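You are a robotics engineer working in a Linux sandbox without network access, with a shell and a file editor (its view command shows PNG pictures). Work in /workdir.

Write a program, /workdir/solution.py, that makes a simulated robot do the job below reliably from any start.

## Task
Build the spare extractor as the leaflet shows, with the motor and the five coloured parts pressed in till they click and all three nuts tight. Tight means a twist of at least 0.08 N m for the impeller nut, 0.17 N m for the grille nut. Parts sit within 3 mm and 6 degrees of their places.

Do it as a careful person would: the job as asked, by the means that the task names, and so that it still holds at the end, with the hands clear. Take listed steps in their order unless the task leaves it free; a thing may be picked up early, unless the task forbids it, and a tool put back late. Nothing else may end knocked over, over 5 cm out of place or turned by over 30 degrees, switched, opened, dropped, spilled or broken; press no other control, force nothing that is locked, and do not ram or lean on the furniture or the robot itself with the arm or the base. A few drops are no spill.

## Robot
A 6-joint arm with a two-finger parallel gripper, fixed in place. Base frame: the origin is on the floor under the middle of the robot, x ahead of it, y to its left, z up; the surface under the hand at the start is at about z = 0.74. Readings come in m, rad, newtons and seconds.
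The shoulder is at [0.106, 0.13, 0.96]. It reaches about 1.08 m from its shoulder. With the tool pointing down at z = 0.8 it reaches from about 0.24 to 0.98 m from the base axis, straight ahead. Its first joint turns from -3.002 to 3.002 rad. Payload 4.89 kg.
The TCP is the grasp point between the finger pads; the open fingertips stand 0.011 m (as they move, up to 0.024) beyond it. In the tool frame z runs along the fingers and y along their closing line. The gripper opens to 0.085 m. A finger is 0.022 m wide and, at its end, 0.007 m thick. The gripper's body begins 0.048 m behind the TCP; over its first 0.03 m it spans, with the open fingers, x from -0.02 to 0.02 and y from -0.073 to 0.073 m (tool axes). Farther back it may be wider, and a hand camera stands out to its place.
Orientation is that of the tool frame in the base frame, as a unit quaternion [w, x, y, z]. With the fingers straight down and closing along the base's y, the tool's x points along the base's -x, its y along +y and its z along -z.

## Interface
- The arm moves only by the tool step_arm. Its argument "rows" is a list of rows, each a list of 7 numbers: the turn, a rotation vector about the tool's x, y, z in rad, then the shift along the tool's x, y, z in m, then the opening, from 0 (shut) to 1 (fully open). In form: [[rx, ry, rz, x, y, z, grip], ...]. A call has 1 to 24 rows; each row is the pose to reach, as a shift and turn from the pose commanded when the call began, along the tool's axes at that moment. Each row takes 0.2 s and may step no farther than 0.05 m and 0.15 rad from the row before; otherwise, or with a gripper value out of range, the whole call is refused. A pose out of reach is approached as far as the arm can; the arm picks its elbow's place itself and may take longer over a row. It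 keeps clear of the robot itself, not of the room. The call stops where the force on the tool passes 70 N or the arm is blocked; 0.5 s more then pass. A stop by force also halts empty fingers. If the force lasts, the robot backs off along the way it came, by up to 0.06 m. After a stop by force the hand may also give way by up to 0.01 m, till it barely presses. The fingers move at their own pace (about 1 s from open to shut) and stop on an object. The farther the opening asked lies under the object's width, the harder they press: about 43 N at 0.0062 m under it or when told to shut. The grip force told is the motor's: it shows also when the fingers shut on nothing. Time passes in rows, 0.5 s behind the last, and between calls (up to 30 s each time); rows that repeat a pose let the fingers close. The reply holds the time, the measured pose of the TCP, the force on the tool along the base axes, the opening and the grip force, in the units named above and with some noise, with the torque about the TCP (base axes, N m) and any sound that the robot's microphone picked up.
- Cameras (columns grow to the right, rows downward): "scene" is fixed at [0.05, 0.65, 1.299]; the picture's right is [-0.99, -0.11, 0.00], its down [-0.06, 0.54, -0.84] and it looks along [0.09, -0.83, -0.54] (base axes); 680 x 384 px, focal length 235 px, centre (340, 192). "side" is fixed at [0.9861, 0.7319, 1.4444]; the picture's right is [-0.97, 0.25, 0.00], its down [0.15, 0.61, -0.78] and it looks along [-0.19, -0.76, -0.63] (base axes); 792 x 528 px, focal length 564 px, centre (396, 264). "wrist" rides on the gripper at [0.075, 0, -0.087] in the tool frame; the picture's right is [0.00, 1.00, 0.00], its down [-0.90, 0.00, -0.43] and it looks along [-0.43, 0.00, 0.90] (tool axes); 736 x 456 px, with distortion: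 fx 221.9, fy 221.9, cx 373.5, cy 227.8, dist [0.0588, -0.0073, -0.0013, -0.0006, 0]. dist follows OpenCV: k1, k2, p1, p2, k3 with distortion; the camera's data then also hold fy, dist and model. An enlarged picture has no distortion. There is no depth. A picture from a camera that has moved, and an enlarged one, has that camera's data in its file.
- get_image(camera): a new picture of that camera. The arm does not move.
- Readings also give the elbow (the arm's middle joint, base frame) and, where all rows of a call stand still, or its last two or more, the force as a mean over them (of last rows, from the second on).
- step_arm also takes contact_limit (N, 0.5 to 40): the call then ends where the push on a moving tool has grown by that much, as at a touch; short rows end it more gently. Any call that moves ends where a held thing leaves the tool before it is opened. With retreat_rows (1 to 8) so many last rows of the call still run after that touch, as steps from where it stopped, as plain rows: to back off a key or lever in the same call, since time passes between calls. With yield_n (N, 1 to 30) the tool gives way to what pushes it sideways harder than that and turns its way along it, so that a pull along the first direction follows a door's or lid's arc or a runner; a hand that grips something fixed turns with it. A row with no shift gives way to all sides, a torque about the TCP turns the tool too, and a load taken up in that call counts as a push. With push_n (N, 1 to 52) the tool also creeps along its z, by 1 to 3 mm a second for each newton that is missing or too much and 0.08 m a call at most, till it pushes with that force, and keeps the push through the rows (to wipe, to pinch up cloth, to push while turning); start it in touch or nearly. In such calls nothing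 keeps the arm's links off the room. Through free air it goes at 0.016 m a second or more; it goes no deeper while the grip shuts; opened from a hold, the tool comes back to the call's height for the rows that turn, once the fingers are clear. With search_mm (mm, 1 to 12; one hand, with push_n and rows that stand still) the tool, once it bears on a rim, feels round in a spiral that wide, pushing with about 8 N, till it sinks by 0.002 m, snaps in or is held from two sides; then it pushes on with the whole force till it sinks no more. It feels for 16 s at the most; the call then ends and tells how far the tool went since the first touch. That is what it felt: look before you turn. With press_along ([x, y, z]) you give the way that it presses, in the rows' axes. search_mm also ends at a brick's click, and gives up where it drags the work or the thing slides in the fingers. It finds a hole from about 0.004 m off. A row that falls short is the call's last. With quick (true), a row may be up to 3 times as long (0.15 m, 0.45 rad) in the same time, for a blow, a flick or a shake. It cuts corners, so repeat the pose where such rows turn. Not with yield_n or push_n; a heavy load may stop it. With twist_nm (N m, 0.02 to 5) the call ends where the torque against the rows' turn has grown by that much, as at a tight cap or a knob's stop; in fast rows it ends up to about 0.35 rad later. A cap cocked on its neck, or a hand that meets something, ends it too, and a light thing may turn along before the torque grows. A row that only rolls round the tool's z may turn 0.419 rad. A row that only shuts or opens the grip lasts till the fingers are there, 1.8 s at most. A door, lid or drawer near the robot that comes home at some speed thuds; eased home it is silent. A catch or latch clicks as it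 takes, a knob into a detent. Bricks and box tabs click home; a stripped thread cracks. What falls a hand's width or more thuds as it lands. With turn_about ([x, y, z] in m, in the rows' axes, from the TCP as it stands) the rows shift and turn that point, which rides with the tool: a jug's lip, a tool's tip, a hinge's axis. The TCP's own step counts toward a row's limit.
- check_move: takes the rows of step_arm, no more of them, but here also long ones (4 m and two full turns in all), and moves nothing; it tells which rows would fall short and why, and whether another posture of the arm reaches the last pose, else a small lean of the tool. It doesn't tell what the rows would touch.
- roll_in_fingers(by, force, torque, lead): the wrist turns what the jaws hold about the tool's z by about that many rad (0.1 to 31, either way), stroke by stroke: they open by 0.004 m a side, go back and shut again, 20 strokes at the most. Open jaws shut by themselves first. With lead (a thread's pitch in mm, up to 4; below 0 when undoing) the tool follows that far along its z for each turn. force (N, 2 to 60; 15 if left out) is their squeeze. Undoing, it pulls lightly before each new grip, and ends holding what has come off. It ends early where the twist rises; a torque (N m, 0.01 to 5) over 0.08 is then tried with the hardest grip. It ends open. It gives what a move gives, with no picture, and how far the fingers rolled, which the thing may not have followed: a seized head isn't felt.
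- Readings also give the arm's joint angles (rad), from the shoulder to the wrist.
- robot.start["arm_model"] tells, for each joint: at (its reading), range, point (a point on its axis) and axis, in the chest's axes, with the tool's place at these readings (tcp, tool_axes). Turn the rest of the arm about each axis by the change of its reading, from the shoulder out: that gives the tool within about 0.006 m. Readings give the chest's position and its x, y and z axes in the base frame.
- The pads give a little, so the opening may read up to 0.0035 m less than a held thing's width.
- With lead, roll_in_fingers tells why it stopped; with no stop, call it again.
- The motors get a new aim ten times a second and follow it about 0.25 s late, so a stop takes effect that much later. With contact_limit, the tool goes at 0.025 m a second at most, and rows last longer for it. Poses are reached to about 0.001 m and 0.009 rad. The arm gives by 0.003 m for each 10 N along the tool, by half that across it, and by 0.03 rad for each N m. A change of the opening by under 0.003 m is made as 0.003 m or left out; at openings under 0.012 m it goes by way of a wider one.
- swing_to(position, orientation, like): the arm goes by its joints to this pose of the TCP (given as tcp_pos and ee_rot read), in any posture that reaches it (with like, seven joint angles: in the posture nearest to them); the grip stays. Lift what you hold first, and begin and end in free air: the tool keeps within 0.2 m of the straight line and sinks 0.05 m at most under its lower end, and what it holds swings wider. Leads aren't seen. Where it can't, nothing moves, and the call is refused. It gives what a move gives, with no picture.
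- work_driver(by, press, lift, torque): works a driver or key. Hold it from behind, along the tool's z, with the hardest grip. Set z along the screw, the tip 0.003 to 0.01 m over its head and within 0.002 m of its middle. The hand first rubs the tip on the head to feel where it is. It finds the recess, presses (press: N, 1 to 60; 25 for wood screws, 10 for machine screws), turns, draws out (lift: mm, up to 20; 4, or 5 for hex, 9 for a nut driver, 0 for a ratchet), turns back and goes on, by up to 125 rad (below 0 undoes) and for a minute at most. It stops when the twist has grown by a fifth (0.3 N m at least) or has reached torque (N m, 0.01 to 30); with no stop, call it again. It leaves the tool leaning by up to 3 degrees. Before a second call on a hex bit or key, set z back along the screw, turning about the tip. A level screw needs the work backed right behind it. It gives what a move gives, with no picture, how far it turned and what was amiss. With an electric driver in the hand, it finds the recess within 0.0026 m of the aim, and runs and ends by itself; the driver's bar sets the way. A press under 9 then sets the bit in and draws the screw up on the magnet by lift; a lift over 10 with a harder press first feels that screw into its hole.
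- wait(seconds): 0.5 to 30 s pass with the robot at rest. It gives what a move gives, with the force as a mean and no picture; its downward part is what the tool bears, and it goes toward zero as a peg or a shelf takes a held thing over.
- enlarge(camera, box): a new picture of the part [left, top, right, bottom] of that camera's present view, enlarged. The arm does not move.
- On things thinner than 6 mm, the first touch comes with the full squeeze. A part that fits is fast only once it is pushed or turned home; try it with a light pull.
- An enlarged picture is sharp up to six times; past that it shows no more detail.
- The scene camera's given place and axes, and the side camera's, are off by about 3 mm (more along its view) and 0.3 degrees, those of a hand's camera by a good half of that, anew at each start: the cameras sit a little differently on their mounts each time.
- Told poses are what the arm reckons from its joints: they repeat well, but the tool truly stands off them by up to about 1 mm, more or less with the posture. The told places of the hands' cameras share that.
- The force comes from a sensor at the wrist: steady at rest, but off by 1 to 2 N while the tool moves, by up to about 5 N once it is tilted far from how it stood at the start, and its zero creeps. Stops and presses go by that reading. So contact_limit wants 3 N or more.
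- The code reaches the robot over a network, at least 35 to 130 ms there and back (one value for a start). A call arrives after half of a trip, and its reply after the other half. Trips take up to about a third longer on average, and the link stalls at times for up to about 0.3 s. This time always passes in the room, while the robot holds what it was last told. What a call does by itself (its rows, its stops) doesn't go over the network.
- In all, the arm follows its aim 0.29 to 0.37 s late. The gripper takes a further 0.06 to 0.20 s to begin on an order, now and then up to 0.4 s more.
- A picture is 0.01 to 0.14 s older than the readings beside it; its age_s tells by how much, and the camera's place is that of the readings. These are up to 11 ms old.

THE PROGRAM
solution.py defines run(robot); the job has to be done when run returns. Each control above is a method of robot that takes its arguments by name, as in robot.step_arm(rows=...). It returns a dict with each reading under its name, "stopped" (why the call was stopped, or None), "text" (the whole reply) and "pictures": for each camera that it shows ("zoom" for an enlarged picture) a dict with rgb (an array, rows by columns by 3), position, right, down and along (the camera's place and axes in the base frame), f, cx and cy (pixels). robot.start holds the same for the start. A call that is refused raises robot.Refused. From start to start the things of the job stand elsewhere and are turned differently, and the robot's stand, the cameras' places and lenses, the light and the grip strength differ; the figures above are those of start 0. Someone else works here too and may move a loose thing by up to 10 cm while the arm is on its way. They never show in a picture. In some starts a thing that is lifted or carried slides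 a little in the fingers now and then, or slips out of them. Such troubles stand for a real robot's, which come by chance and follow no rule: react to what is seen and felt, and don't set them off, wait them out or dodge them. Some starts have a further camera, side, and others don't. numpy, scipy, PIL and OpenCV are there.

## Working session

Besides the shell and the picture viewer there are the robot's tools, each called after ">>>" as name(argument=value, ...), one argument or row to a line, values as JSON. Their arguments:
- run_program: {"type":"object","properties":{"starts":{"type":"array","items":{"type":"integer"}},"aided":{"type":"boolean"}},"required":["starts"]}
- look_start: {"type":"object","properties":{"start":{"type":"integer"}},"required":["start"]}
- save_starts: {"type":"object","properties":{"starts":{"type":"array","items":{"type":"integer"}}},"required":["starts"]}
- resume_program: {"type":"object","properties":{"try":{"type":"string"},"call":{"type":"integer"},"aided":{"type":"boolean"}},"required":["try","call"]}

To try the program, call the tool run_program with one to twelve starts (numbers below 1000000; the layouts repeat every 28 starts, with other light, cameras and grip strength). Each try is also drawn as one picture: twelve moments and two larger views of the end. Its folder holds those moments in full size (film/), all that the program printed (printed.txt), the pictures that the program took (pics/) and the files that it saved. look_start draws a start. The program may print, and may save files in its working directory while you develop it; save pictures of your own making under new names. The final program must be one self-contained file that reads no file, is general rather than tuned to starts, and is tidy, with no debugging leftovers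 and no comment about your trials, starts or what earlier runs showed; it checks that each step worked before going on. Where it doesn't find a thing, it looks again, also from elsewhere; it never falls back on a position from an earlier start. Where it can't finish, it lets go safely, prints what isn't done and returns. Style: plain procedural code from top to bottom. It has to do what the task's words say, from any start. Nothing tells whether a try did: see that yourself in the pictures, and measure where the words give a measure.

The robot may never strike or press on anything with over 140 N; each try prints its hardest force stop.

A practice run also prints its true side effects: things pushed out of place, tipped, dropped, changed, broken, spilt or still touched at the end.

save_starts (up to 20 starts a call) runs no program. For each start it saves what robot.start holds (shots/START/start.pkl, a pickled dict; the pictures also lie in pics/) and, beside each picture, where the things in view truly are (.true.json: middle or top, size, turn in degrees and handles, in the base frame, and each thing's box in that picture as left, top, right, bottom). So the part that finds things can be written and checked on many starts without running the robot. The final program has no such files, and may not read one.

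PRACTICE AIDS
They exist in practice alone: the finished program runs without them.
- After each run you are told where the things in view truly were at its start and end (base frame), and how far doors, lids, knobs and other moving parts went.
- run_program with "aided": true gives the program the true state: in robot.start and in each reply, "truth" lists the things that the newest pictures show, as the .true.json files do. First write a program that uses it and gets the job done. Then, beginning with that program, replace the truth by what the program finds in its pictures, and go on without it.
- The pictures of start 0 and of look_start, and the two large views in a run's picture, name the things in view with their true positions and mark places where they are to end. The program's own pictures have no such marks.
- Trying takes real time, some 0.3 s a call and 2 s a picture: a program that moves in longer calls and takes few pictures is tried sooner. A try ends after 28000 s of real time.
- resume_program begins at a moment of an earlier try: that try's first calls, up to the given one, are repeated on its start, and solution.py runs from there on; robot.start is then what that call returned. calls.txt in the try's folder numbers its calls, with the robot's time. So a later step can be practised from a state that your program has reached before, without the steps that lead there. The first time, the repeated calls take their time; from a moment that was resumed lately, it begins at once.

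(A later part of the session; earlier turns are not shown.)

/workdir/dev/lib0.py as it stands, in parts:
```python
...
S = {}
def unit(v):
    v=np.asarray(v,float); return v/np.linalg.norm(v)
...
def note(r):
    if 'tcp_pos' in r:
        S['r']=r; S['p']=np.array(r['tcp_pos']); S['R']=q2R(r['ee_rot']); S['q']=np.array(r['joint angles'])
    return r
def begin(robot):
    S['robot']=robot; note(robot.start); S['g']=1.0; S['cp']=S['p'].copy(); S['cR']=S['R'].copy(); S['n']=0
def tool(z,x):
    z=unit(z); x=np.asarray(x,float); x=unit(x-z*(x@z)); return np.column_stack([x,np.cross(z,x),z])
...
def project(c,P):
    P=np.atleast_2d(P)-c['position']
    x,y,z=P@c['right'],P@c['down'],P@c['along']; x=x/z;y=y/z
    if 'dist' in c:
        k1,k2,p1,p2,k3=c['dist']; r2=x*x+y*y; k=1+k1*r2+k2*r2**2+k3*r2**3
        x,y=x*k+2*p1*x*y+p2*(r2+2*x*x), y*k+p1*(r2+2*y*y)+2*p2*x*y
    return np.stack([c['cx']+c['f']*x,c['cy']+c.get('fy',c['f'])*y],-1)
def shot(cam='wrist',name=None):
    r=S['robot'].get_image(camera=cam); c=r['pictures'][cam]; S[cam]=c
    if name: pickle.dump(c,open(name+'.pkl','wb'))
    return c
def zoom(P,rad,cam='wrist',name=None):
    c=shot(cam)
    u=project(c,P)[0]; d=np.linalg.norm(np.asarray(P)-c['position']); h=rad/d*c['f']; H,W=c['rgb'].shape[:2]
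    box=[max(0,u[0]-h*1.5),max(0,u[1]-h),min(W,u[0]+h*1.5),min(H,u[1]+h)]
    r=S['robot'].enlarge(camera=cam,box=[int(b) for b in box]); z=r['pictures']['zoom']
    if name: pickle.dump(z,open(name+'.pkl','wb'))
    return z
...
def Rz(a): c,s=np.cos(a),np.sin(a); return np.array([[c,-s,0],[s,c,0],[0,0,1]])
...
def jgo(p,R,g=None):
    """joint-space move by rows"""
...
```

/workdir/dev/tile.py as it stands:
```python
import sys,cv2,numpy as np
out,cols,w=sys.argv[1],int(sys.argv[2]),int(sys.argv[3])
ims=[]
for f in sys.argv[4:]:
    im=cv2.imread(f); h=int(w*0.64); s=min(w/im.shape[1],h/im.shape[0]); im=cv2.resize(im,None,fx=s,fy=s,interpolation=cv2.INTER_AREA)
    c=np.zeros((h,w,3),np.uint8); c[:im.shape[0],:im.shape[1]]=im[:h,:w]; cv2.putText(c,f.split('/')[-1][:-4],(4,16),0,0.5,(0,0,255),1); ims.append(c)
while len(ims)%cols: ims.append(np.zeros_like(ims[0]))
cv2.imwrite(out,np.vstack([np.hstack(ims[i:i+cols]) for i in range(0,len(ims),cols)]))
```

View /workdir/dev/a.png

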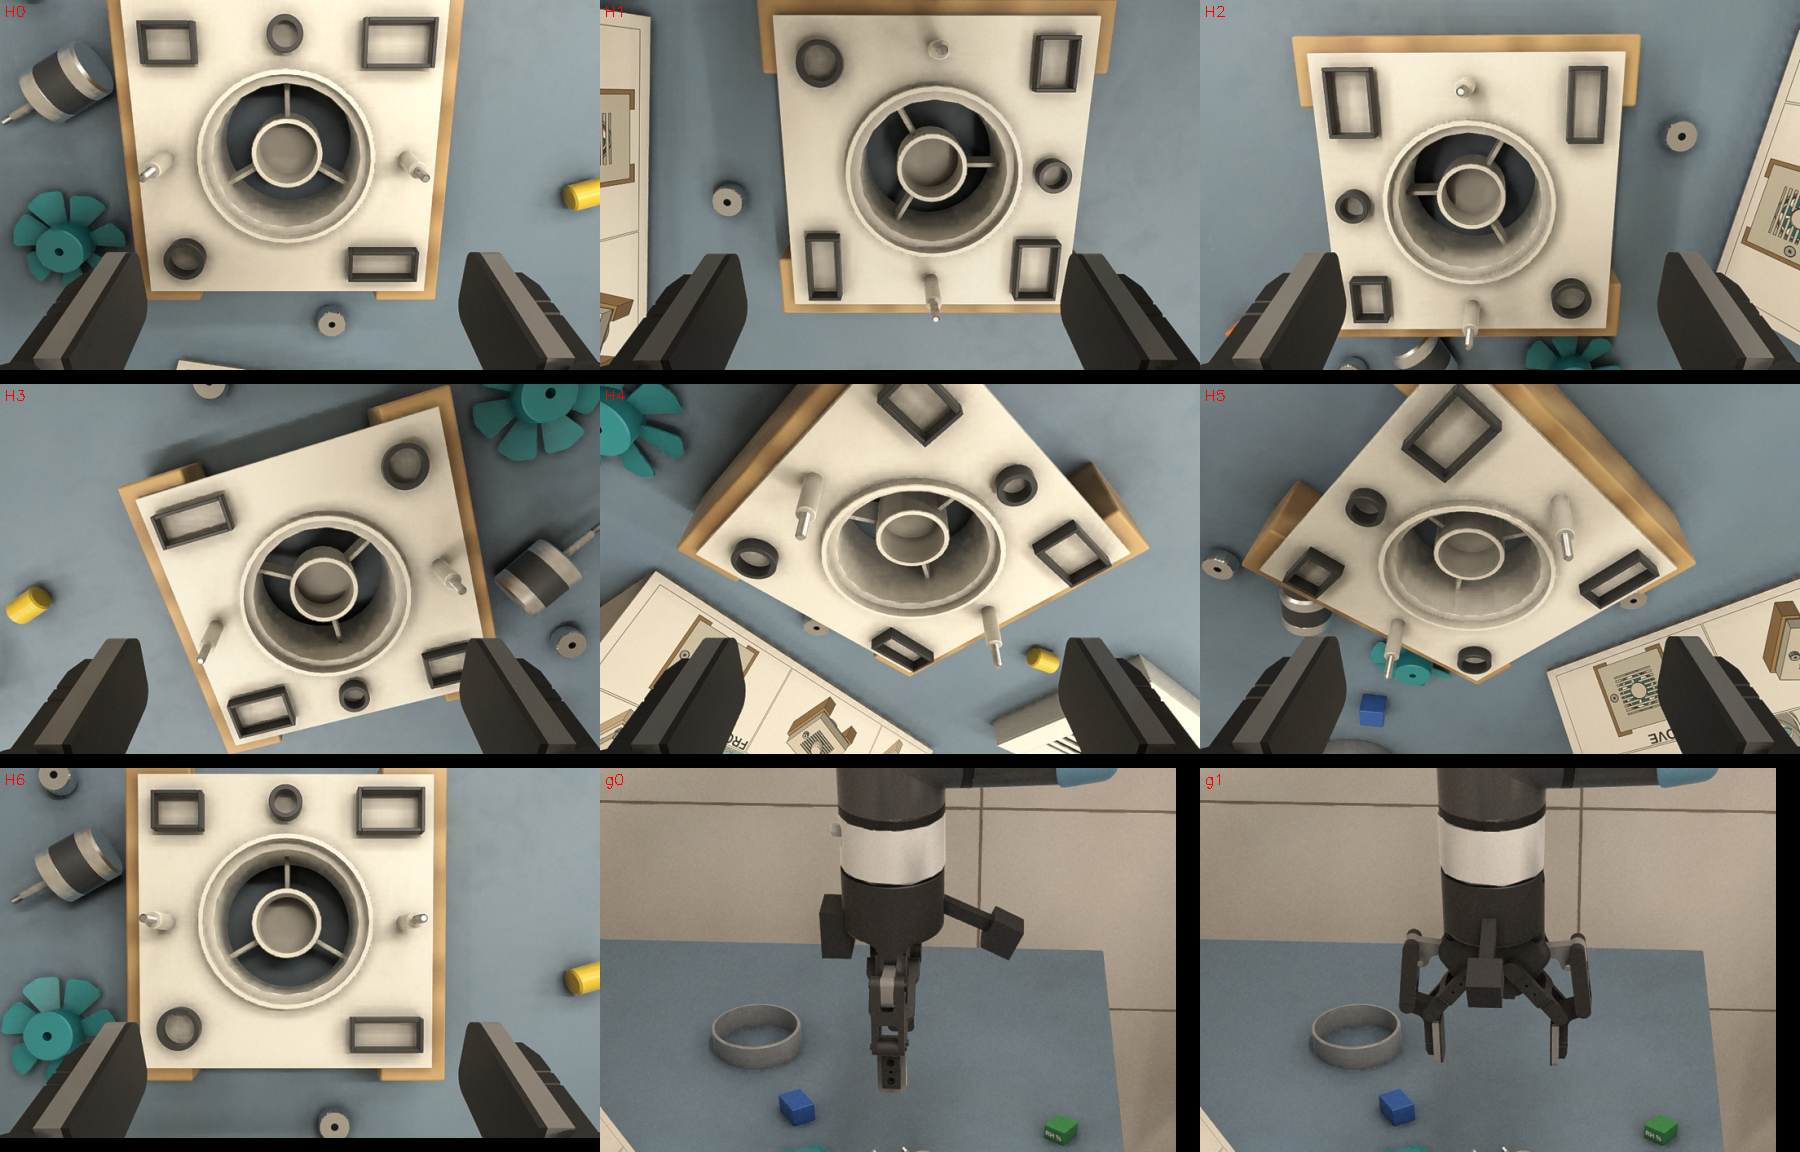

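View /workdir/dev/b.png

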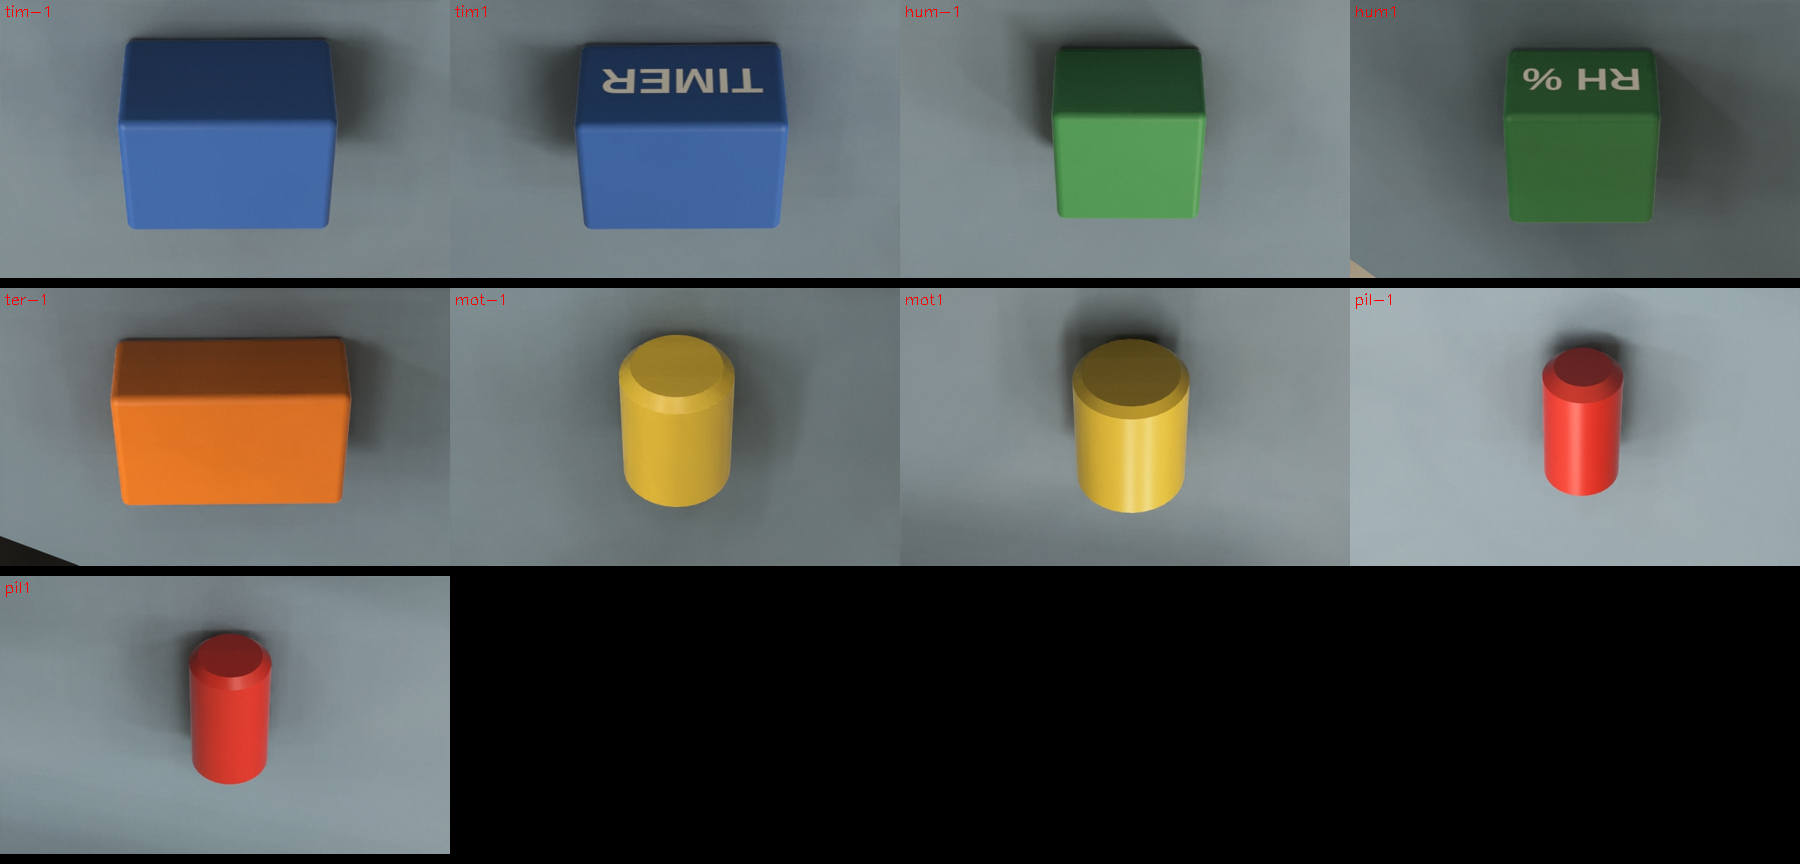

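```bash
cd /workdir/runs/006_start10; python3 ../../dev/tile.py ../../dev/a.png 2 736 H6_0.png H6_3.png H4_1.png H5_3.png
```

```text
(no output)
```

View /workdir/dev/a.png

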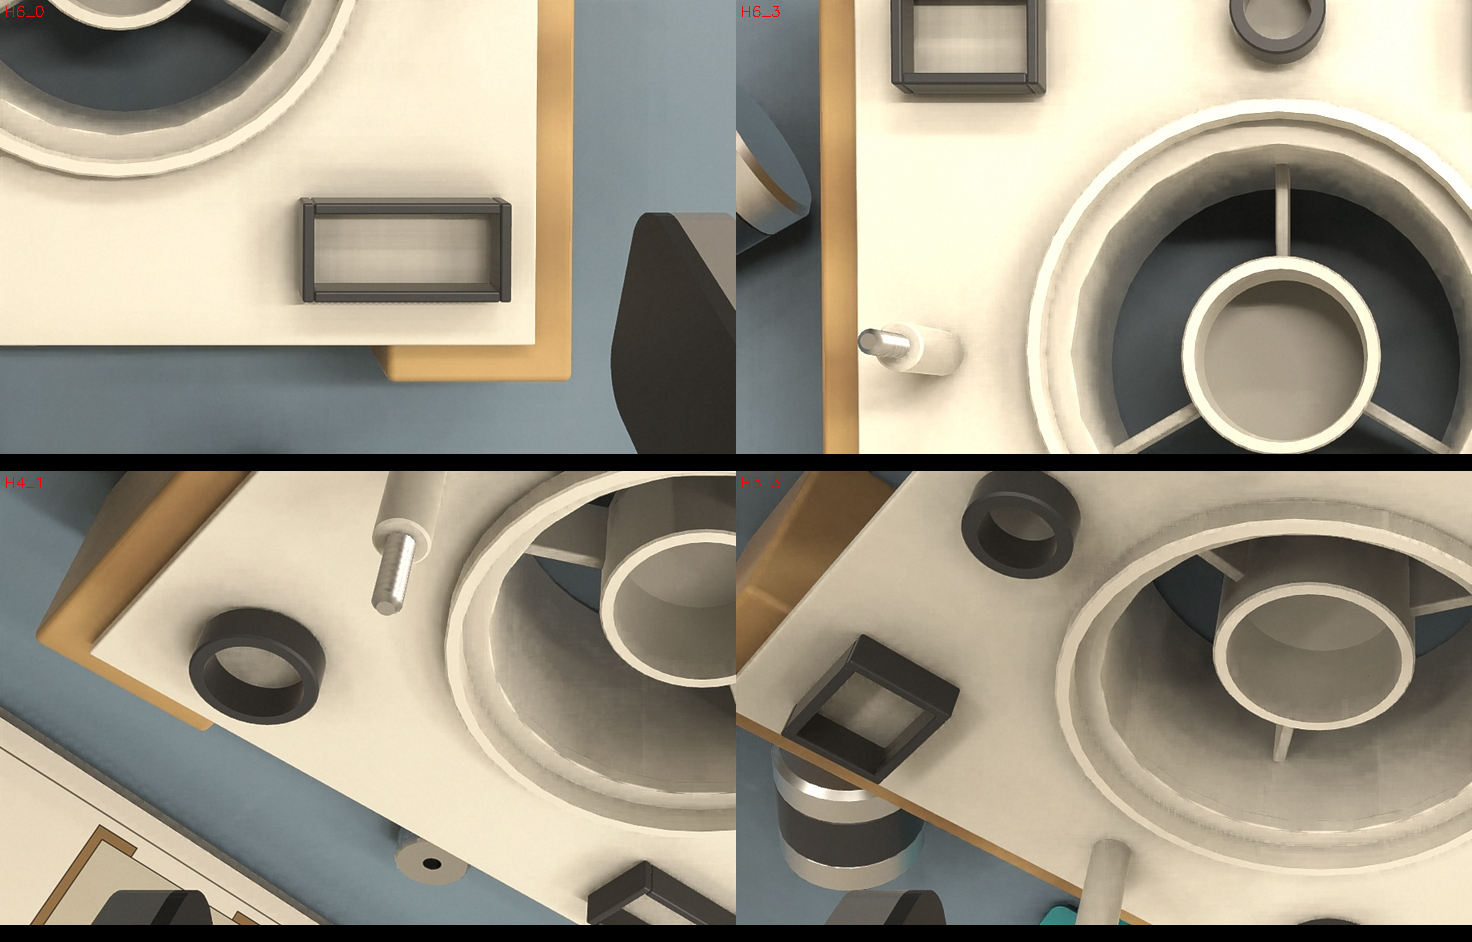

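```bash
cd /workdir; cat > dev/fit0.py <<'E'
import sys; sys.path.insert(0,'dev')
from lib0 import *
from scipy.optimize import least_squares
from scipy.ndimage import map_coordinates, gaussian_filter
import glob
V=[pickle.load(open(f,'rb')) for f in sorted(glob.glob('runs/006_start10/H*.pkl'))]
names=sorted(glob.glob('runs/006_start10/H*.pkl'))
for v in V: v['g']=gaussian_filter(v['rgb'].astype(float).mean(2),0.8)
P=dict(x=.553,y=.213,z=.794,yaw=-np.pi/2,half=.09,h=.009,wall=.003,
 gx=.0645,gy=-.065,ga=.0135,gb=.0095,bx=-.0625,by=-.065,ba=.0185,bb=.0115,ox=-.06,oy=.068,oa=.0205,ob=.0085,
 rx=0,ry=-.07,ra=.0075,yx=.064,yy=.065,ya=.0105,hr=.009,wallr=.003,
 c0=0,c1=0,c2=0,c3=0,c4=0,c5=0)
P2=dict(ci=.0525,co=.0555,ch=.008,ui=.0205,uo=.0235,uz=-.012,sx=.075,pr=.005,ph=.03,sr=.002,sh=.045)
def cam(v,P):
    A=np.column_stack([v['right'],v['down'],v['along']]); c=dict(v)
    c['position']=v['position']+A@[P['c0'],P['c1'],P['c2']]; A=A@Rot.from_rotvec([P['c3'],P['c4'],P['c5']]).as_matrix()
    c['right'],c['down'],c['along']=A.T; return c
def edges(P,eye,full):
    """points, outward normal, polarity(+1 brighter outward)"""
    out=[]
    def wall(pts,n,h):
        face=((eye[:2]-pts)*n).sum(1)>0
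        out.append((np.column_stack([pts,np.where(face,0,h)]),n,np.ones(len(pts)),face))
    def rect(cx,cy,a,b,m=.0025,N=8):
        t=np.linspace(-1,1,N); ps=[];ns=[]
        for s in(1,-1):
            ps+=[np.column_stack([cx+t*(a-m),np.full(N,cy+s*b)]),np.column_stack([np.full(N,cx+s*a),cy+t*(b-m)])]
            ns+=[np.tile([0,s],(N,1)),np.tile([s,0],(N,1))]
        return np.vstack(ps),np.vstack(ns).astype(float)
    def circ(cx,cy,r,N=24):
        t=np.arange(N)*2*np.pi/N+.1; n=np.column_stack([np.cos(t),np.sin(t)]); return n*r+[cx,cy],n
    for k in 'gbo':
        p,n=rect(P[k+'x'],P[k+'y'],P[k+'a']+P['wall'],P[k+'b']+P['wall']); wall(p,n,P['h'])
        p,n=rect(P[k+'x'],P[k+'y'],P[k+'a'],P[k+'b'],m=.005); wall(p,-n,P['h'])
    for k in 'ry':
        p,n=circ(P[k+'x'],P[k+'y'],P[k+'a']+P['wallr']); wall(p,n,P['hr'])
        p,n=circ(P[k+'x'],P[k+'y'],P[k+'a']); wall(p,-n,P['hr'])
    p,n=rect(0,0,P['half'],P['half'],N=20); out.append((np.column_stack([p,0*p[:,0]]),n,-np.ones(len(p)),0))
    if full:
        for r,z,s,x in((P['ci'],P['ch'],-1,0),(P['co'],P['ch'],1,0),(P['ui'],P['uz'],-1,0),(P['uo'],P['uz'],1,0)):
            p,n=circ(x,0,r,48); out.append((np.column_stack([p,0*p[:,0]+z]),n*s,-np.ones(len(p)),0))
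    return np.vstack([o[0] for o in out]),np.column_stack([np.vstack([o[1] for o in out]),np.zeros(sum(len(o[0]) for o in out))]),np.concatenate([o[2] for o in out])
def proj(v,P,full,eye=None):
    c=cam(v,P); R=Rz(P['yaw']); o=np.array([P['x'],P['y'],P['z']])
    if eye is None: eye=R.T@(c['position']-o)
    p,n,pol=edges(P,eye,full); t=np.cross([0,0,1],n)
    u=project(c,p@R.T+o); ut=project(c,(p+1e-4*t)@R.T+o)-u; un=project(c,(p+1e-4*n)@R.T+o)-u
    N=np.column_stack([ut[:,1],-ut[:,0]]); N/=np.linalg.norm(N,axis=1)[:,None]; N*=np.sign((N*un).sum(1))[:,None]
    return u,N,pol,eye
def fit(P,keys,rad,full):
    M=[]
    for v in V:
        u,N,pol,eye=proj(v,P,full); sc=v['f']/0.3; r=max(3,int(rad*sc)); s=np.arange(-r,r+.1,.5)
        q=u[:,None]+s[None,:,None]*N[:,None]; H,W=v['g'].shape
        ok=(q[...,0].min(1)>1)&(q[...,0].max(1)<W-2)&(q[...,1].min(1)>1)&(q[...,1].max(1)<H-2)
        I=map_coordinates(v['g'],[q[...,1]-.5,q[...,0]-.5],order=1); g=np.gradient(I,axis=1)*pol[:,None]
        k=g.argmax(1); ok&=(k>0)&(k<len(s)-1)&(g.max(1)>1.5); k=np.clip(k,1,len(s)-2); i=np.arange(len(k))
        a,b,c=g[i,k-1],g[i,k],g[i,k+1]; d=s[k]+.5*.5*(a-c)/(a-2*b+c-1e-9)
        M.append((u+d[:,None]*N,N,ok,eye,sc))
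    def res(x):
        Q={**P,**dict(zip(keys,x))}
        return np.concatenate([(((proj(v,Q,full,m[3])[0]-m[0])*m[1]).sum(1)/m[4]*1000)[m[2]] for v,m in zip(V,M)])
    r=least_squares(res,[P[k] for k in keys],loss='cauchy',f_scale=rad*1000/4,x_scale=.001,max_nfev=6)
    P.update(zip(keys,r.x)); print(rad,len(r.fun),np.median(abs(r.fun)))
pose=['x','y','z','yaw']; cal=[f'c{i}' for i in range(6)]
import os
for rad in(.01,.006,.004): fit(P,pose,rad,False)
for rad in(.003,.002,.0012): fit(P,list(P),rad,False)
P.update(P2)
for rad in(.004,.003,.002,.001): fit(P,['ci','co','ch','ui','uo','uz'],rad,True)
fit(P,[k for k in P if k not in('sx','pr','ph','sr','sh')],.0007,True)
print({k:round(float(v)*1000,2) for k,v in P.items()})
pickle.dump(P,open('dev/P0.pkl','wb'))
ims=[]
for i in (0,21,29,34):
    v=V[i]; im=v['rgb'][:,:,::-1].copy()
    for u in proj(v,P,True)[0]: cv2.circle(im,(int(u[0]),int(u[1])),1,(0,0,255),-1)
    ims.append(im[:450,:736])
cv2.imwrite('dev/a.png',np.vstack([np.hstack(ims[:2]),np.hstack(ims[2:])]))
E
time python3 dev/fit0.py
```

```text
0.01 3135 4.267773518768706
0.006 2680 3.2755034044170444
0.004 1861 1.7344497530673275
0.003 1549 1.0323473763866917
0.002 1440 0.7032443482173052
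0.0012 1195 0.5483816380368252
0.004 3411 1.3161769197541813
0.003 2902 1.0372835802049336
0.002 2210 0.7272712349479458
0.001 1662 0.48388555901177477
0.0007 1489 0.41538295448126944
{'x': 550.02, 'y': 213.05, 'z': 797.51, 'yaw': -1577.34, 'half': 90.07, 'h': 9.64, 'wall': 2.86, 'gx': 64.17, 'gy': -65.82, 'ga': 12.97, 'gb': 10.68, 'bx': -63.14, 'by': -65.11, 'ba': 19.44, 'bb': 11.01, 'ox': -60.45, 'oy': 67.97, 'oa': 22.82, 'ob': 4.08, 'rx': 0.31, 'ry': -69.17, 'ra': 7.03, 'yx': 62.87, 'yy': 65.42, 'ya': 11.35, 'hr': 7.71, 'wallr': 3.64, 'c0': 0.46, 'c1': -0.25, 'c2': 0.15, 'c3': -2.35, 'c4': -2.88, 'c5': -1.14, 'ci': 51.49, 'co': 54.61, 'ch': 8.72, 'ui': 22.77, 'uo': 25.9, 'uz': -9.48, 'sx': 75.0, 'pr': 5.0, 'ph': 30.0, 'sr': 2.0, 'sh': 45.0}
real	0m12.034s
user	0m14.239s
sys	0m0.253s
```

View /workdir/dev/a.png

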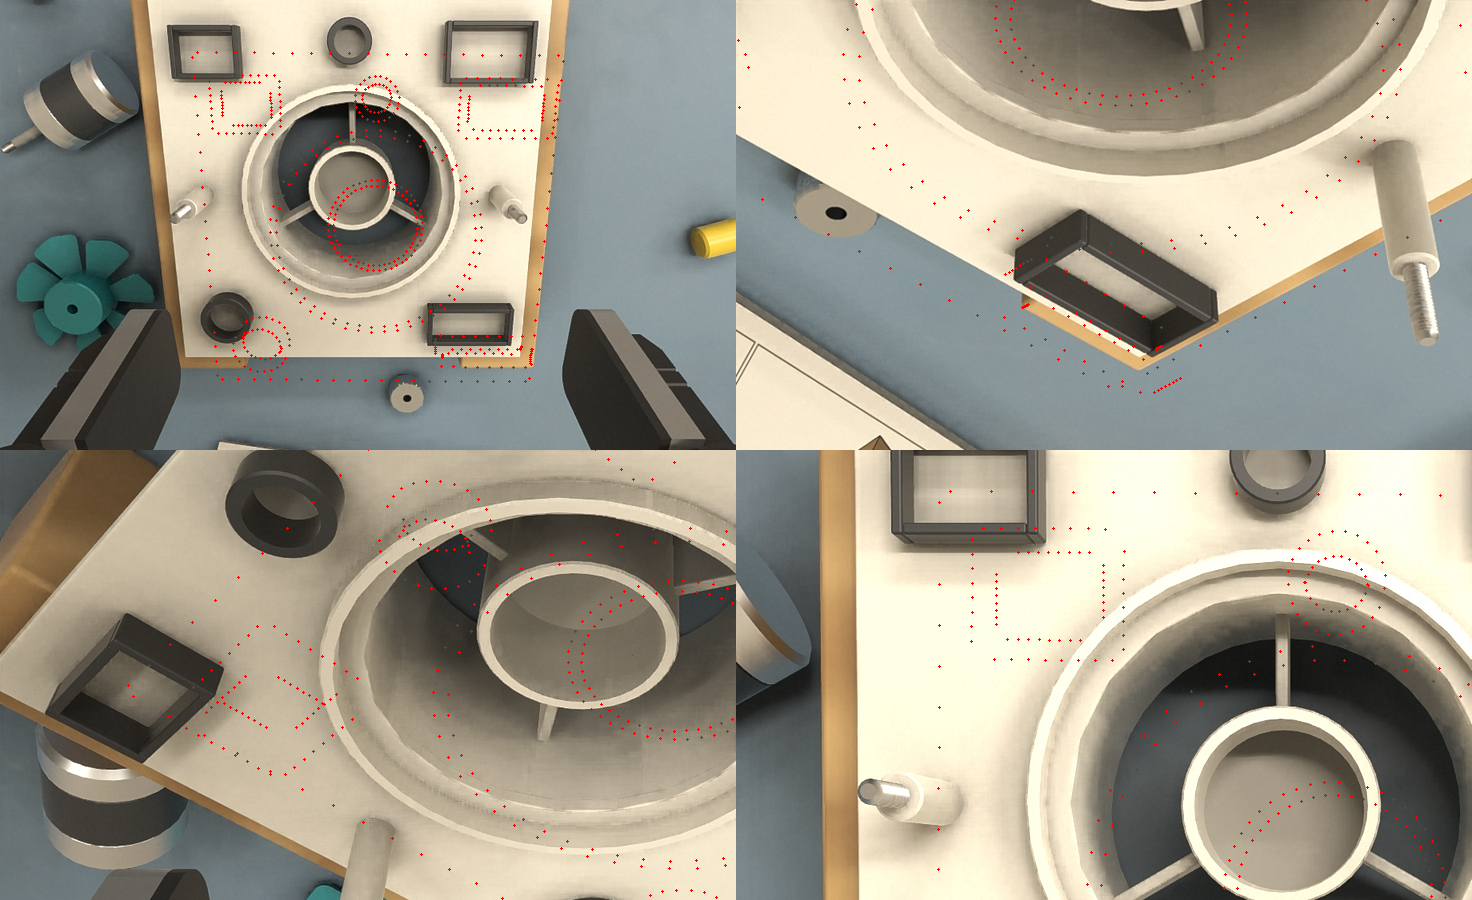

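```bash
cd /workdir; cat >> dev/lib0.py <<'E'
def ray(c,u):
    u=np.atleast_2d(u).astype(float); x=(u[:,0]-c['cx'])/c['f']; y=(u[:,1]-c['cy'])/c.get('fy',c['f'])
    if 'dist' in c:
        k1,k2,p1,p2,k3=c['dist']; x0,y0=x,y
        for _ in range(8):
            r2=x*x+y*y; k=1+k1*r2+k2*r2**2+k3*r2**3
            x,y=(x0-2*p1*x*y-p2*(r2+2*x*x))/k,(y0-p1*(r2+2*y*y)-2*p2*x*y)/k
    d=x[:,None]*c['right']+y[:,None]*c['down']+c['along']; return d/np.linalg.norm(d,axis=1)[:,None]
def tri(obs):
    A=np.zeros((3,3));b=np.zeros(3)
    for c,u in obs:
        d=ray(c,u)[0]; M=np.eye(3)-np.outer(d,d); A+=M; b+=M@c['position']
    return np.linalg.solve(A,b)
def onplane(c,u,z):
    d=ray(c,u); return c['position']+d*((z-c['position'][2])/d[:,2])[:,None]
E
cat > dev/t.py <<'E'
import sys; sys.path.insert(0,'dev')
from lib0 import *
L=lambda n:pickle.load(open(f'runs/006_start10/{n}.pkl','rb'))
s=736/600
a=tri([(L('H6'),np.array([139,300])*s),(L('H0'),[185,357]),(L('H4_1'),[91,654-471]),(L('H3'),np.array([439,407-384])*s)])
b=tri([(L('H6'),np.array([433,300])*s),(L('H0'),[520,357]),(L('H3'),np.array([137,499-384])*s)])
print(a,b,np.linalg.norm(a-b), onplane(L('H6'),np.array([[286,152]])*s,a[2]))
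E
python3 dev/t.py
```

```text
[0.62451838 0.10479416 0.79769427] [0.62530248 0.29677837 0.79427185] 0.1920163109314578 [[0.52749967 0.20070224 0.79769427]]
```

```bash
cd /workdir; python3 - <<'E'
s=open('dev/fit0.py').read()
s=s.replace("x=.553,y=.213,z=.794,yaw=-np.pi/2,half=.09","x=.5295,y=.201,z=.796,yaw=-np.pi/2,half=.095")
s=s.replace("gx=.0645,gy=-.065","gx=.068,gy=-.0685").replace("bx=-.0625,by=-.065","bx=-.066,by=-.0685").replace("ox=-.06,oy=.068","ox=-.063,oy=.072").replace("ry=-.07","ry=-.074").replace("yx=.064,yy=.065","yx=.068,yy=.0685")
s=s.replace("for rad in(.01,.006,.004)","for rad in(.006,.004)")
open('dev/fit0.py','w').write(s)
E
python3 dev/fit0.py
```

```text
0.006 4957 0.7054056018197364
0.004 4958 0.6791732368555148
0.003 4854 0.1995093684888623
0.002 4607 0.13021455127947057
0.0012 4548 0.11806218077888941
0.004 8755 0.13931731537856404
0.003 8759 0.1318185338065358
0.002 8530 0.12366974080553794
0.001 8445 0.11802316819150248
0.0007 8456 0.11224192541444425
{'x': 528.7, 'y': 199.61, 'z': 798.93, 'yaw': -1570.53, 'half': 99.8, 'h': 9.04, 'wall': 2.46, 'gx': 71.62, 'gy': -73.62, 'ga': 14.31, 'gb': 10.07, 'bx': -69.47, 'by': -73.58, 'ba': 19.55, 'bb': 12.17, 'ox': -67.31, 'oy': 75.84, 'oa': 21.66, 'ob': 9.0, 'rx': 0.08, 'ry': -78.86, 'ra': 7.76, 'yx': 71.67, 'yy': 71.62, 'ya': 10.9, 'hr': 9.06, 'wallr': 3.16, 'c0': -0.6, 'c1': -0.34, 'c2': -14.57, 'c3': -3.26, 'c4': -0.16, 'c5': 1.38, 'ci': 55.22, 'co': 58.15, 'ch': 7.14, 'ui': 21.47, 'uo': 24.6, 'uz': -13.9, 'sx': 75.0, 'pr': 5.0, 'ph': 30.0, 'sr': 2.0, 'sh': 45.0}
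```

View /workdir/dev/a.png

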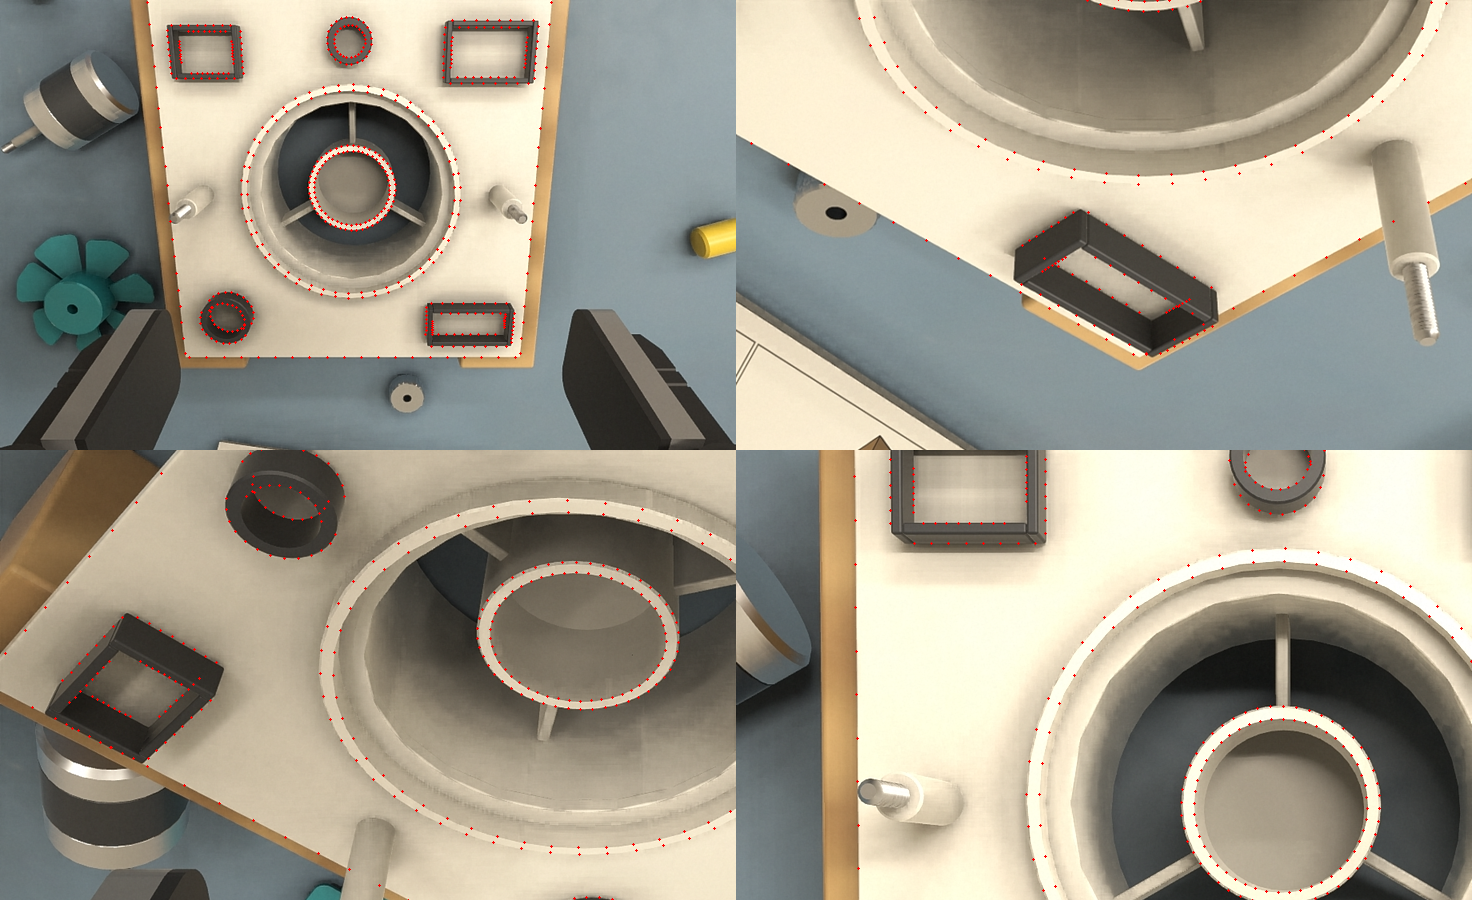

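```bash
cd /workdir; python3 - <<'E'
s=open('dev/fit0.py').read()
s=s.replace("fit(P,list(P),rad,False)","fit(P,[k for k in P if k!='half'],rad,False)").replace("('sx','pr'","('half','sx','pr'")
s=s[:s.index('ims=[]')]
s+='''
L=lambda n:cam(pickle.load(open(f'runs/006_start10/{n}.pkl','rb')),P)
R=Rz(P['yaw']); o=np.array([P['x'],P['y'],P['z']])
def H(obs): return np.round(R.T@(tri([(L(n),np.array(u)) for n,u in obs])-o)*1000,1)
print('stud top',H([('H6_3',[868-736,341]),('H4_1',[385,607-471])]))
print('post top',H([('H6_3',[900-736,347]),('H4_1',[401,541-471])]))
print('block corner',H([('H6_0',[571,380]),('H0',[534,367]),('H3',np.array([120,491-384])*736/600)]))
print('block corner',H([('H6_0',[390,380]),('H0',[462,367]),('H3',np.array([198,464-384])*736/600)]))
# rectified slices
def rect(n,z,cx,cy,half,N=500):
    c=L(n); g=np.linspace(-half,half,N); X,Y=np.meshgrid(g+cx,-g+cy); u=project(c,np.stack([X,Y,0*X+z],-1).reshape(-1,3)@R.T+o).reshape(N,N,2).astype(np.float32)
    return cv2.remap(c['rgb'][:,:,::-1].copy(),u[...,0]-.5,u[...,1]-.5,cv2.INTER_LINEAR)
for n,us in (('H6_3',[[1283-736,143],[1072-736,355]]),):
    print('duct',np.round((onplane(L(n),us,o[2])-o)@R*1000,1))
for z in(-.03,-.035,-.04,-.045):
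    print('floor',z,np.round((onplane(L('H5_3'),[[1318-736,651-471]],o[2]+z)-o)@R*1000,1),np.round((onplane(L('H6_3'),[[1203-736,355]],o[2]+z)-o)@R*1000,1))
'''
open('dev/fit0.py','w').write(s)
E
python3 dev/fit0.py
```

```text
0.006 4957 0.7054056018197364
0.004 4958 0.6791732368555148
0.003 4854 0.22491905729220887
0.002 4698 0.17050190418954342
0.0012 4537 0.11863422992730827
0.004 8765 0.1366595081576218
0.003 8772 0.13382927708630987
0.002 8533 0.12469072806606224
0.001 8447 0.11786639778321484
0.0007 8444 0.1132607895345498
{'x': 529.71, 'y': 200.12, 'z': 798.48, 'yaw': -1570.79, 'half': 95.0, 'h': 8.6, 'wall': 2.35, 'gx': 68.18, 'gy': -70.07, 'ga': 13.62, 'gb': 9.58, 'bx': -66.12, 'by': -70.03, 'ba': 18.61, 'bb': 11.57, 'ox': -64.07, 'oy': 72.2, 'oa': 20.61, 'ob': 8.56, 'rx': 0.08, 'ry': -75.06, 'ra': 7.39, 'yx': 68.21, 'yy': 68.18, 'ya': 10.38, 'hr': 8.62, 'wallr': 3.01, 'c0': -0.48, 'c1': -0.35, 'c2': 0.57, 'c3': -3.27, 'c4': -0.44, 'c5': 1.51, 'ci': 52.56, 'co': 55.36, 'ch': 6.79, 'ui': 20.43, 'uo': 23.42, 'uz': -13.24, 'sx': 75.0, 'pr': 5.0, 'ph': 30.0, 'sr': 2.0, 'sh': 45.0}
stud top [76.4 -0.  46.6]
post top [76.1  0.2 28.9]
block corner [-104.1  103.2   -3.3]
block corner [-60.  105.1  -8.8]
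duct [[ -1.  -47.1   0. ]
 [ 46.7   0.4   0. ]]
floor -0.03 [[  9.1   8.2 -30. ]] [[ 19.9  -1.  -30. ]]
floor -0.035 [[ 12.6  11.1 -35. ]] [[ 20.3  -1.2 -35. ]]
floor -0.04 [[ 16.2  14.1 -40. ]] [[ 20.8  -1.4 -40. ]]
floor -0.045 [[ 19.8  17.  -45. ]] [[ 21.3  -1.7 -45. ]]
```

```bash
cd /workdir
cat > dev/t.py <<'E'
import sys; sys.path.insert(0,'dev')
from lib0 import *
import json,time
def ortho(c,x0,y0,nx,ny,res,z):
    X,Y=np.meshgrid(x0+res*np.arange(nx),y0+res*np.arange(ny)); P=np.stack([X,Y,0*X+z],-1).reshape(-1,3)
    u=project(c,P); H,W=c['rgb'].shape[:2]; d=P-c['position']; d=(d@c['along'])/np.linalg.norm(d,axis=1)
    u[d<0.4]=-10; u=u.reshape(ny,nx,2).astype(np.float32)
    return cv2.remap(c['rgb'],u[...,0]-.5,u[...,1]-.5,cv2.INTER_LINEAR)
def templ(yaw,res):
    n=int(.15/res); g=np.arange(-n,n+1)*res; X,Y=np.meshgrid(g,g); x=X*np.cos(yaw)+Y*np.sin(yaw); y=-X*np.sin(yaw)+Y*np.cos(yaw)
    m=(abs(x)<.094)&(abs(y)<.094)&(np.hypot(x,y)>.056); t=m*1.0
    for cx,cy,a,b in((.068,-.07,.016,.012),(-.066,-.07,.021,.014),(-.064,.072,.023,.011)): t[(abs(x-cx)<a)&(abs(y-cy)<b)]=0.2
    for cx,cy,a in((0,-.075,.0105),(.068,.068,.0135)): t[np.hypot(x-cx,y-cy)<a]=0.1
    return t.astype(np.float32),m.astype(np.float32)
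out={}
for s in range(28):
    d=pickle.load(open(f'shots/{s}/start.pkl','rb')); row=[]
    for cam in('side','wrist','scene'):
        res=.004; im=ortho(d['pictures'][cam],-.3,-1.2,400,600,res,.803).astype(np.float32).mean(2)
        best=(0,)
        for yaw in np.radians(np.arange(0,360,6)):
            t,m=templ(yaw,res); n=m.sum(); k=(t-(t*m).sum()/n)*m; k/=np.linalg.norm(k)
            a=cv2.filter2D(im,-1,k); mu=cv2.filter2D(im,-1,m); v=cv2.filter2D(im*im,-1,m)-mu*mu/n
            sc=a/np.sqrt(np.maximum(v,0)+n*25); i=np.unravel_index(sc.argmax(),sc.shape)
            if sc[i]>best[0]: best=(sc[i],-.3+i[1]*res,-1.2+i[0]*res,np.degrees(yaw))
        row.append(best)
    b=row[0]; out[s]=b[1:]
    R=Rz(np.radians(b[3]))[:2,:2]; r=[np.linalg.norm(np.array(b[1:3])+R@k-[.06,0]) for k in([0,0],[.068,.068],[-.064,.072],[.076,0],[-.076,0])]
    print(s,' | '.join('%.2f %.3f %.3f %3.0f'%b for b in row),np.round(r,3))
pickle.dump(out,open('dev/housings.pkl','wb'))
E
time python3 dev/t.py
```

```text
0 0.55 0.836 -0.128 228 | 0.50 0.832 -0.128 222 | 0.61 0.840 -0.136 222 [0.786 0.813 0.882 0.748 0.83 ]
1 0.58 0.792 -0.232 222 | 0.57 0.800 -0.236 222 | 0.52 0.804 -0.232 222 [0.768 0.798 0.863 0.732 0.809]
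2 0.56 0.808 -0.228 228 | 0.42 0.864 0.204 228 | 0.57 0.820 -0.236 228 [0.782 0.82  0.875 0.753 0.817]
3 0.53 0.732 -0.232 228 | 0.46 0.696 -0.480 348 | 0.54 0.732 -0.240 222 [0.711 0.752 0.803 0.685 0.744]
4 0.55 0.836 -0.276 222 | 0.50 0.836 -0.268 228 | 0.52 0.836 -0.272 228 [0.824 0.856 0.918 0.79  0.862]
5 0.56 0.868 -0.304 222 | 0.39 1.060 -0.152 108 | 0.52 0.868 -0.300 222 [0.863 0.897 0.957 0.831 0.901]
6 0.54 0.868 -0.160 222 | 0.46 0.588 -0.256 276 | 0.56 0.864 -0.160 222 [0.824 0.843 0.92  0.781 0.871]
7 0.62 0.780 0.144 270 | 0.59 0.780 0.148 270 | 0.58 0.772 0.148 270 [0.734 0.792 0.819 0.723 0.753]
8 0.56 0.832 -0.132 228 | 0.56 0.832 -0.128 222 | 0.51 0.836 -0.128 228 [0.783 0.81  0.878 0.745 0.826]
9 0.57 0.868 -0.160 228 | 0.54 0.868 -0.164 222 | 0.59 0.864 -0.160 222 [0.824 0.852 0.918 0.787 0.865]
10 0.58 0.528 0.192 270 | 0.67 0.528 0.200 270 | 0.54 0.528 0.200 270 [0.506 0.55  0.598 0.482 0.539]
11 0.58 0.836 -0.124 228 | 0.47 0.544 -0.172  90 | 0.54 0.844 -0.144 222 [0.786 0.811 0.881 0.747 0.83 ]
12 0.55 0.876 -0.232 228 | 0.45 0.540 -0.372  60 | 0.54 0.872 -0.240 222 [0.848 0.884 0.942 0.818 0.884]
13 0.65 0.500 -0.732 180 | 0.45 0.584 -1.188 318 | 0.64 0.508 -0.732 180 [0.854 0.882 0.949 0.818 0.896]
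14 0.60 0.836 -0.340 228 | 0.58 0.832 -0.344 222 | 0.52 0.828 -0.344 222 [0.847 0.895 0.936 0.826 0.874]
15 0.64 0.732 0.000 270 | 0.40 0.948 0.292 204 | 0.57 0.728 -0.004 270 [0.672 0.743 0.747 0.676 0.676]
16 0.58 0.796 -0.236 222 | 0.38 0.580 -0.264 114 | 0.51 0.800 -0.236 228 [0.773 0.803 0.868 0.738 0.814]
17 0.58 0.772 -0.268 228 | 0.41 0.552 -0.536  24 | 0.50 0.760 -0.268 222 [0.761 0.804 0.852 0.736 0.792]
18 0.61 0.736 0.404 270 | 0.42 0.544 0.504  90 | 0.64 0.724 0.408 270 [0.788 0.816 0.882 0.751 0.829]
19 0.56 0.724 -0.096 222 | 0.44 0.596 -0.480 258 | 0.56 0.740 -0.104 228 [0.671 0.686 0.767 0.625 0.722]
20 0.57 0.732 -0.092 228 | 0.55 0.724 -0.092 222 | 0.49 0.728 -0.084 228 [0.678 0.703 0.774 0.639 0.724]
21 0.55 0.868 -0.168 228 | 0.50 0.508 -0.200 222 | 0.53 0.860 -0.172 222 [0.825 0.855 0.92  0.79  0.866]
22 0.59 0.496 -0.632 180 | 0.47 0.308 -0.340 138 | 0.65 0.500 -0.632 180 [0.768 0.791 0.863 0.727 0.813]
23 0.55 0.872 -0.168 228 | 0.40 0.576 -0.232 312 | 0.53 0.880 -0.168 228 [0.829 0.859 0.924 0.794 0.87 ]
24 0.58 0.452 0.656 318 | 0.58 0.444 0.656 312 | 0.63 0.448 0.668 312 [0.764 0.822 0.849 0.753 0.782]
25 0.65 0.580 -0.244 270 | 0.67 0.580 -0.252 270 | 0.57 0.592 -0.248 270 [0.574 0.666 0.619 0.611 0.546]
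26 0.53 0.836 -0.200 228 | 0.42 1.044 0.216 186 | 0.49 0.844 -0.208 222 [0.801 0.835 0.895 0.769 0.839]
27 0.65 0.500 -0.680 180 | 0.47 -0.300 -0.564 270 | 0.65 0.500 -0.680 180 [0.81  0.835 0.905 0.771 0.854]
real	2m35.578s
user	2m44.063s
sys	0m0.691s
```

```bash
cd /workdir; cat dev/lib0.py > solution.py; cat >> solution.py <<'E'

def run(robot):
    begin(robot)
    c=robot.start['pictures']['side']
    p=np.array([0.5,0.35,1.0])
    d=unit(p+[0,0,0.08]-c['position']); z=unit(np.array([0,0,-1.0])+d*d[2]); x=np.cross(d,z)
    out=[]
    for k,(R,g) in enumerate([(tool(z,x),1),(tool(z,-d),1),(tool(z,-d),0.45),(tool(z,-d),0.0)]):
        jgo(p,R,g=g); robot.step_arm(rows=[[0,0,0,0,0,0,g]]*5); r=note(robot.wait(seconds=0.5)); print(r['text'])
        zz=zoom(p-0.08*z,0.125,cam='side'); out.append((zz,S['p'],S['R'],r['gripper_width']))
        shot(name=f'w{k}')
    pickle.dump(out,open('g.pkl','wb'))
E
```

```text
(no output)
```

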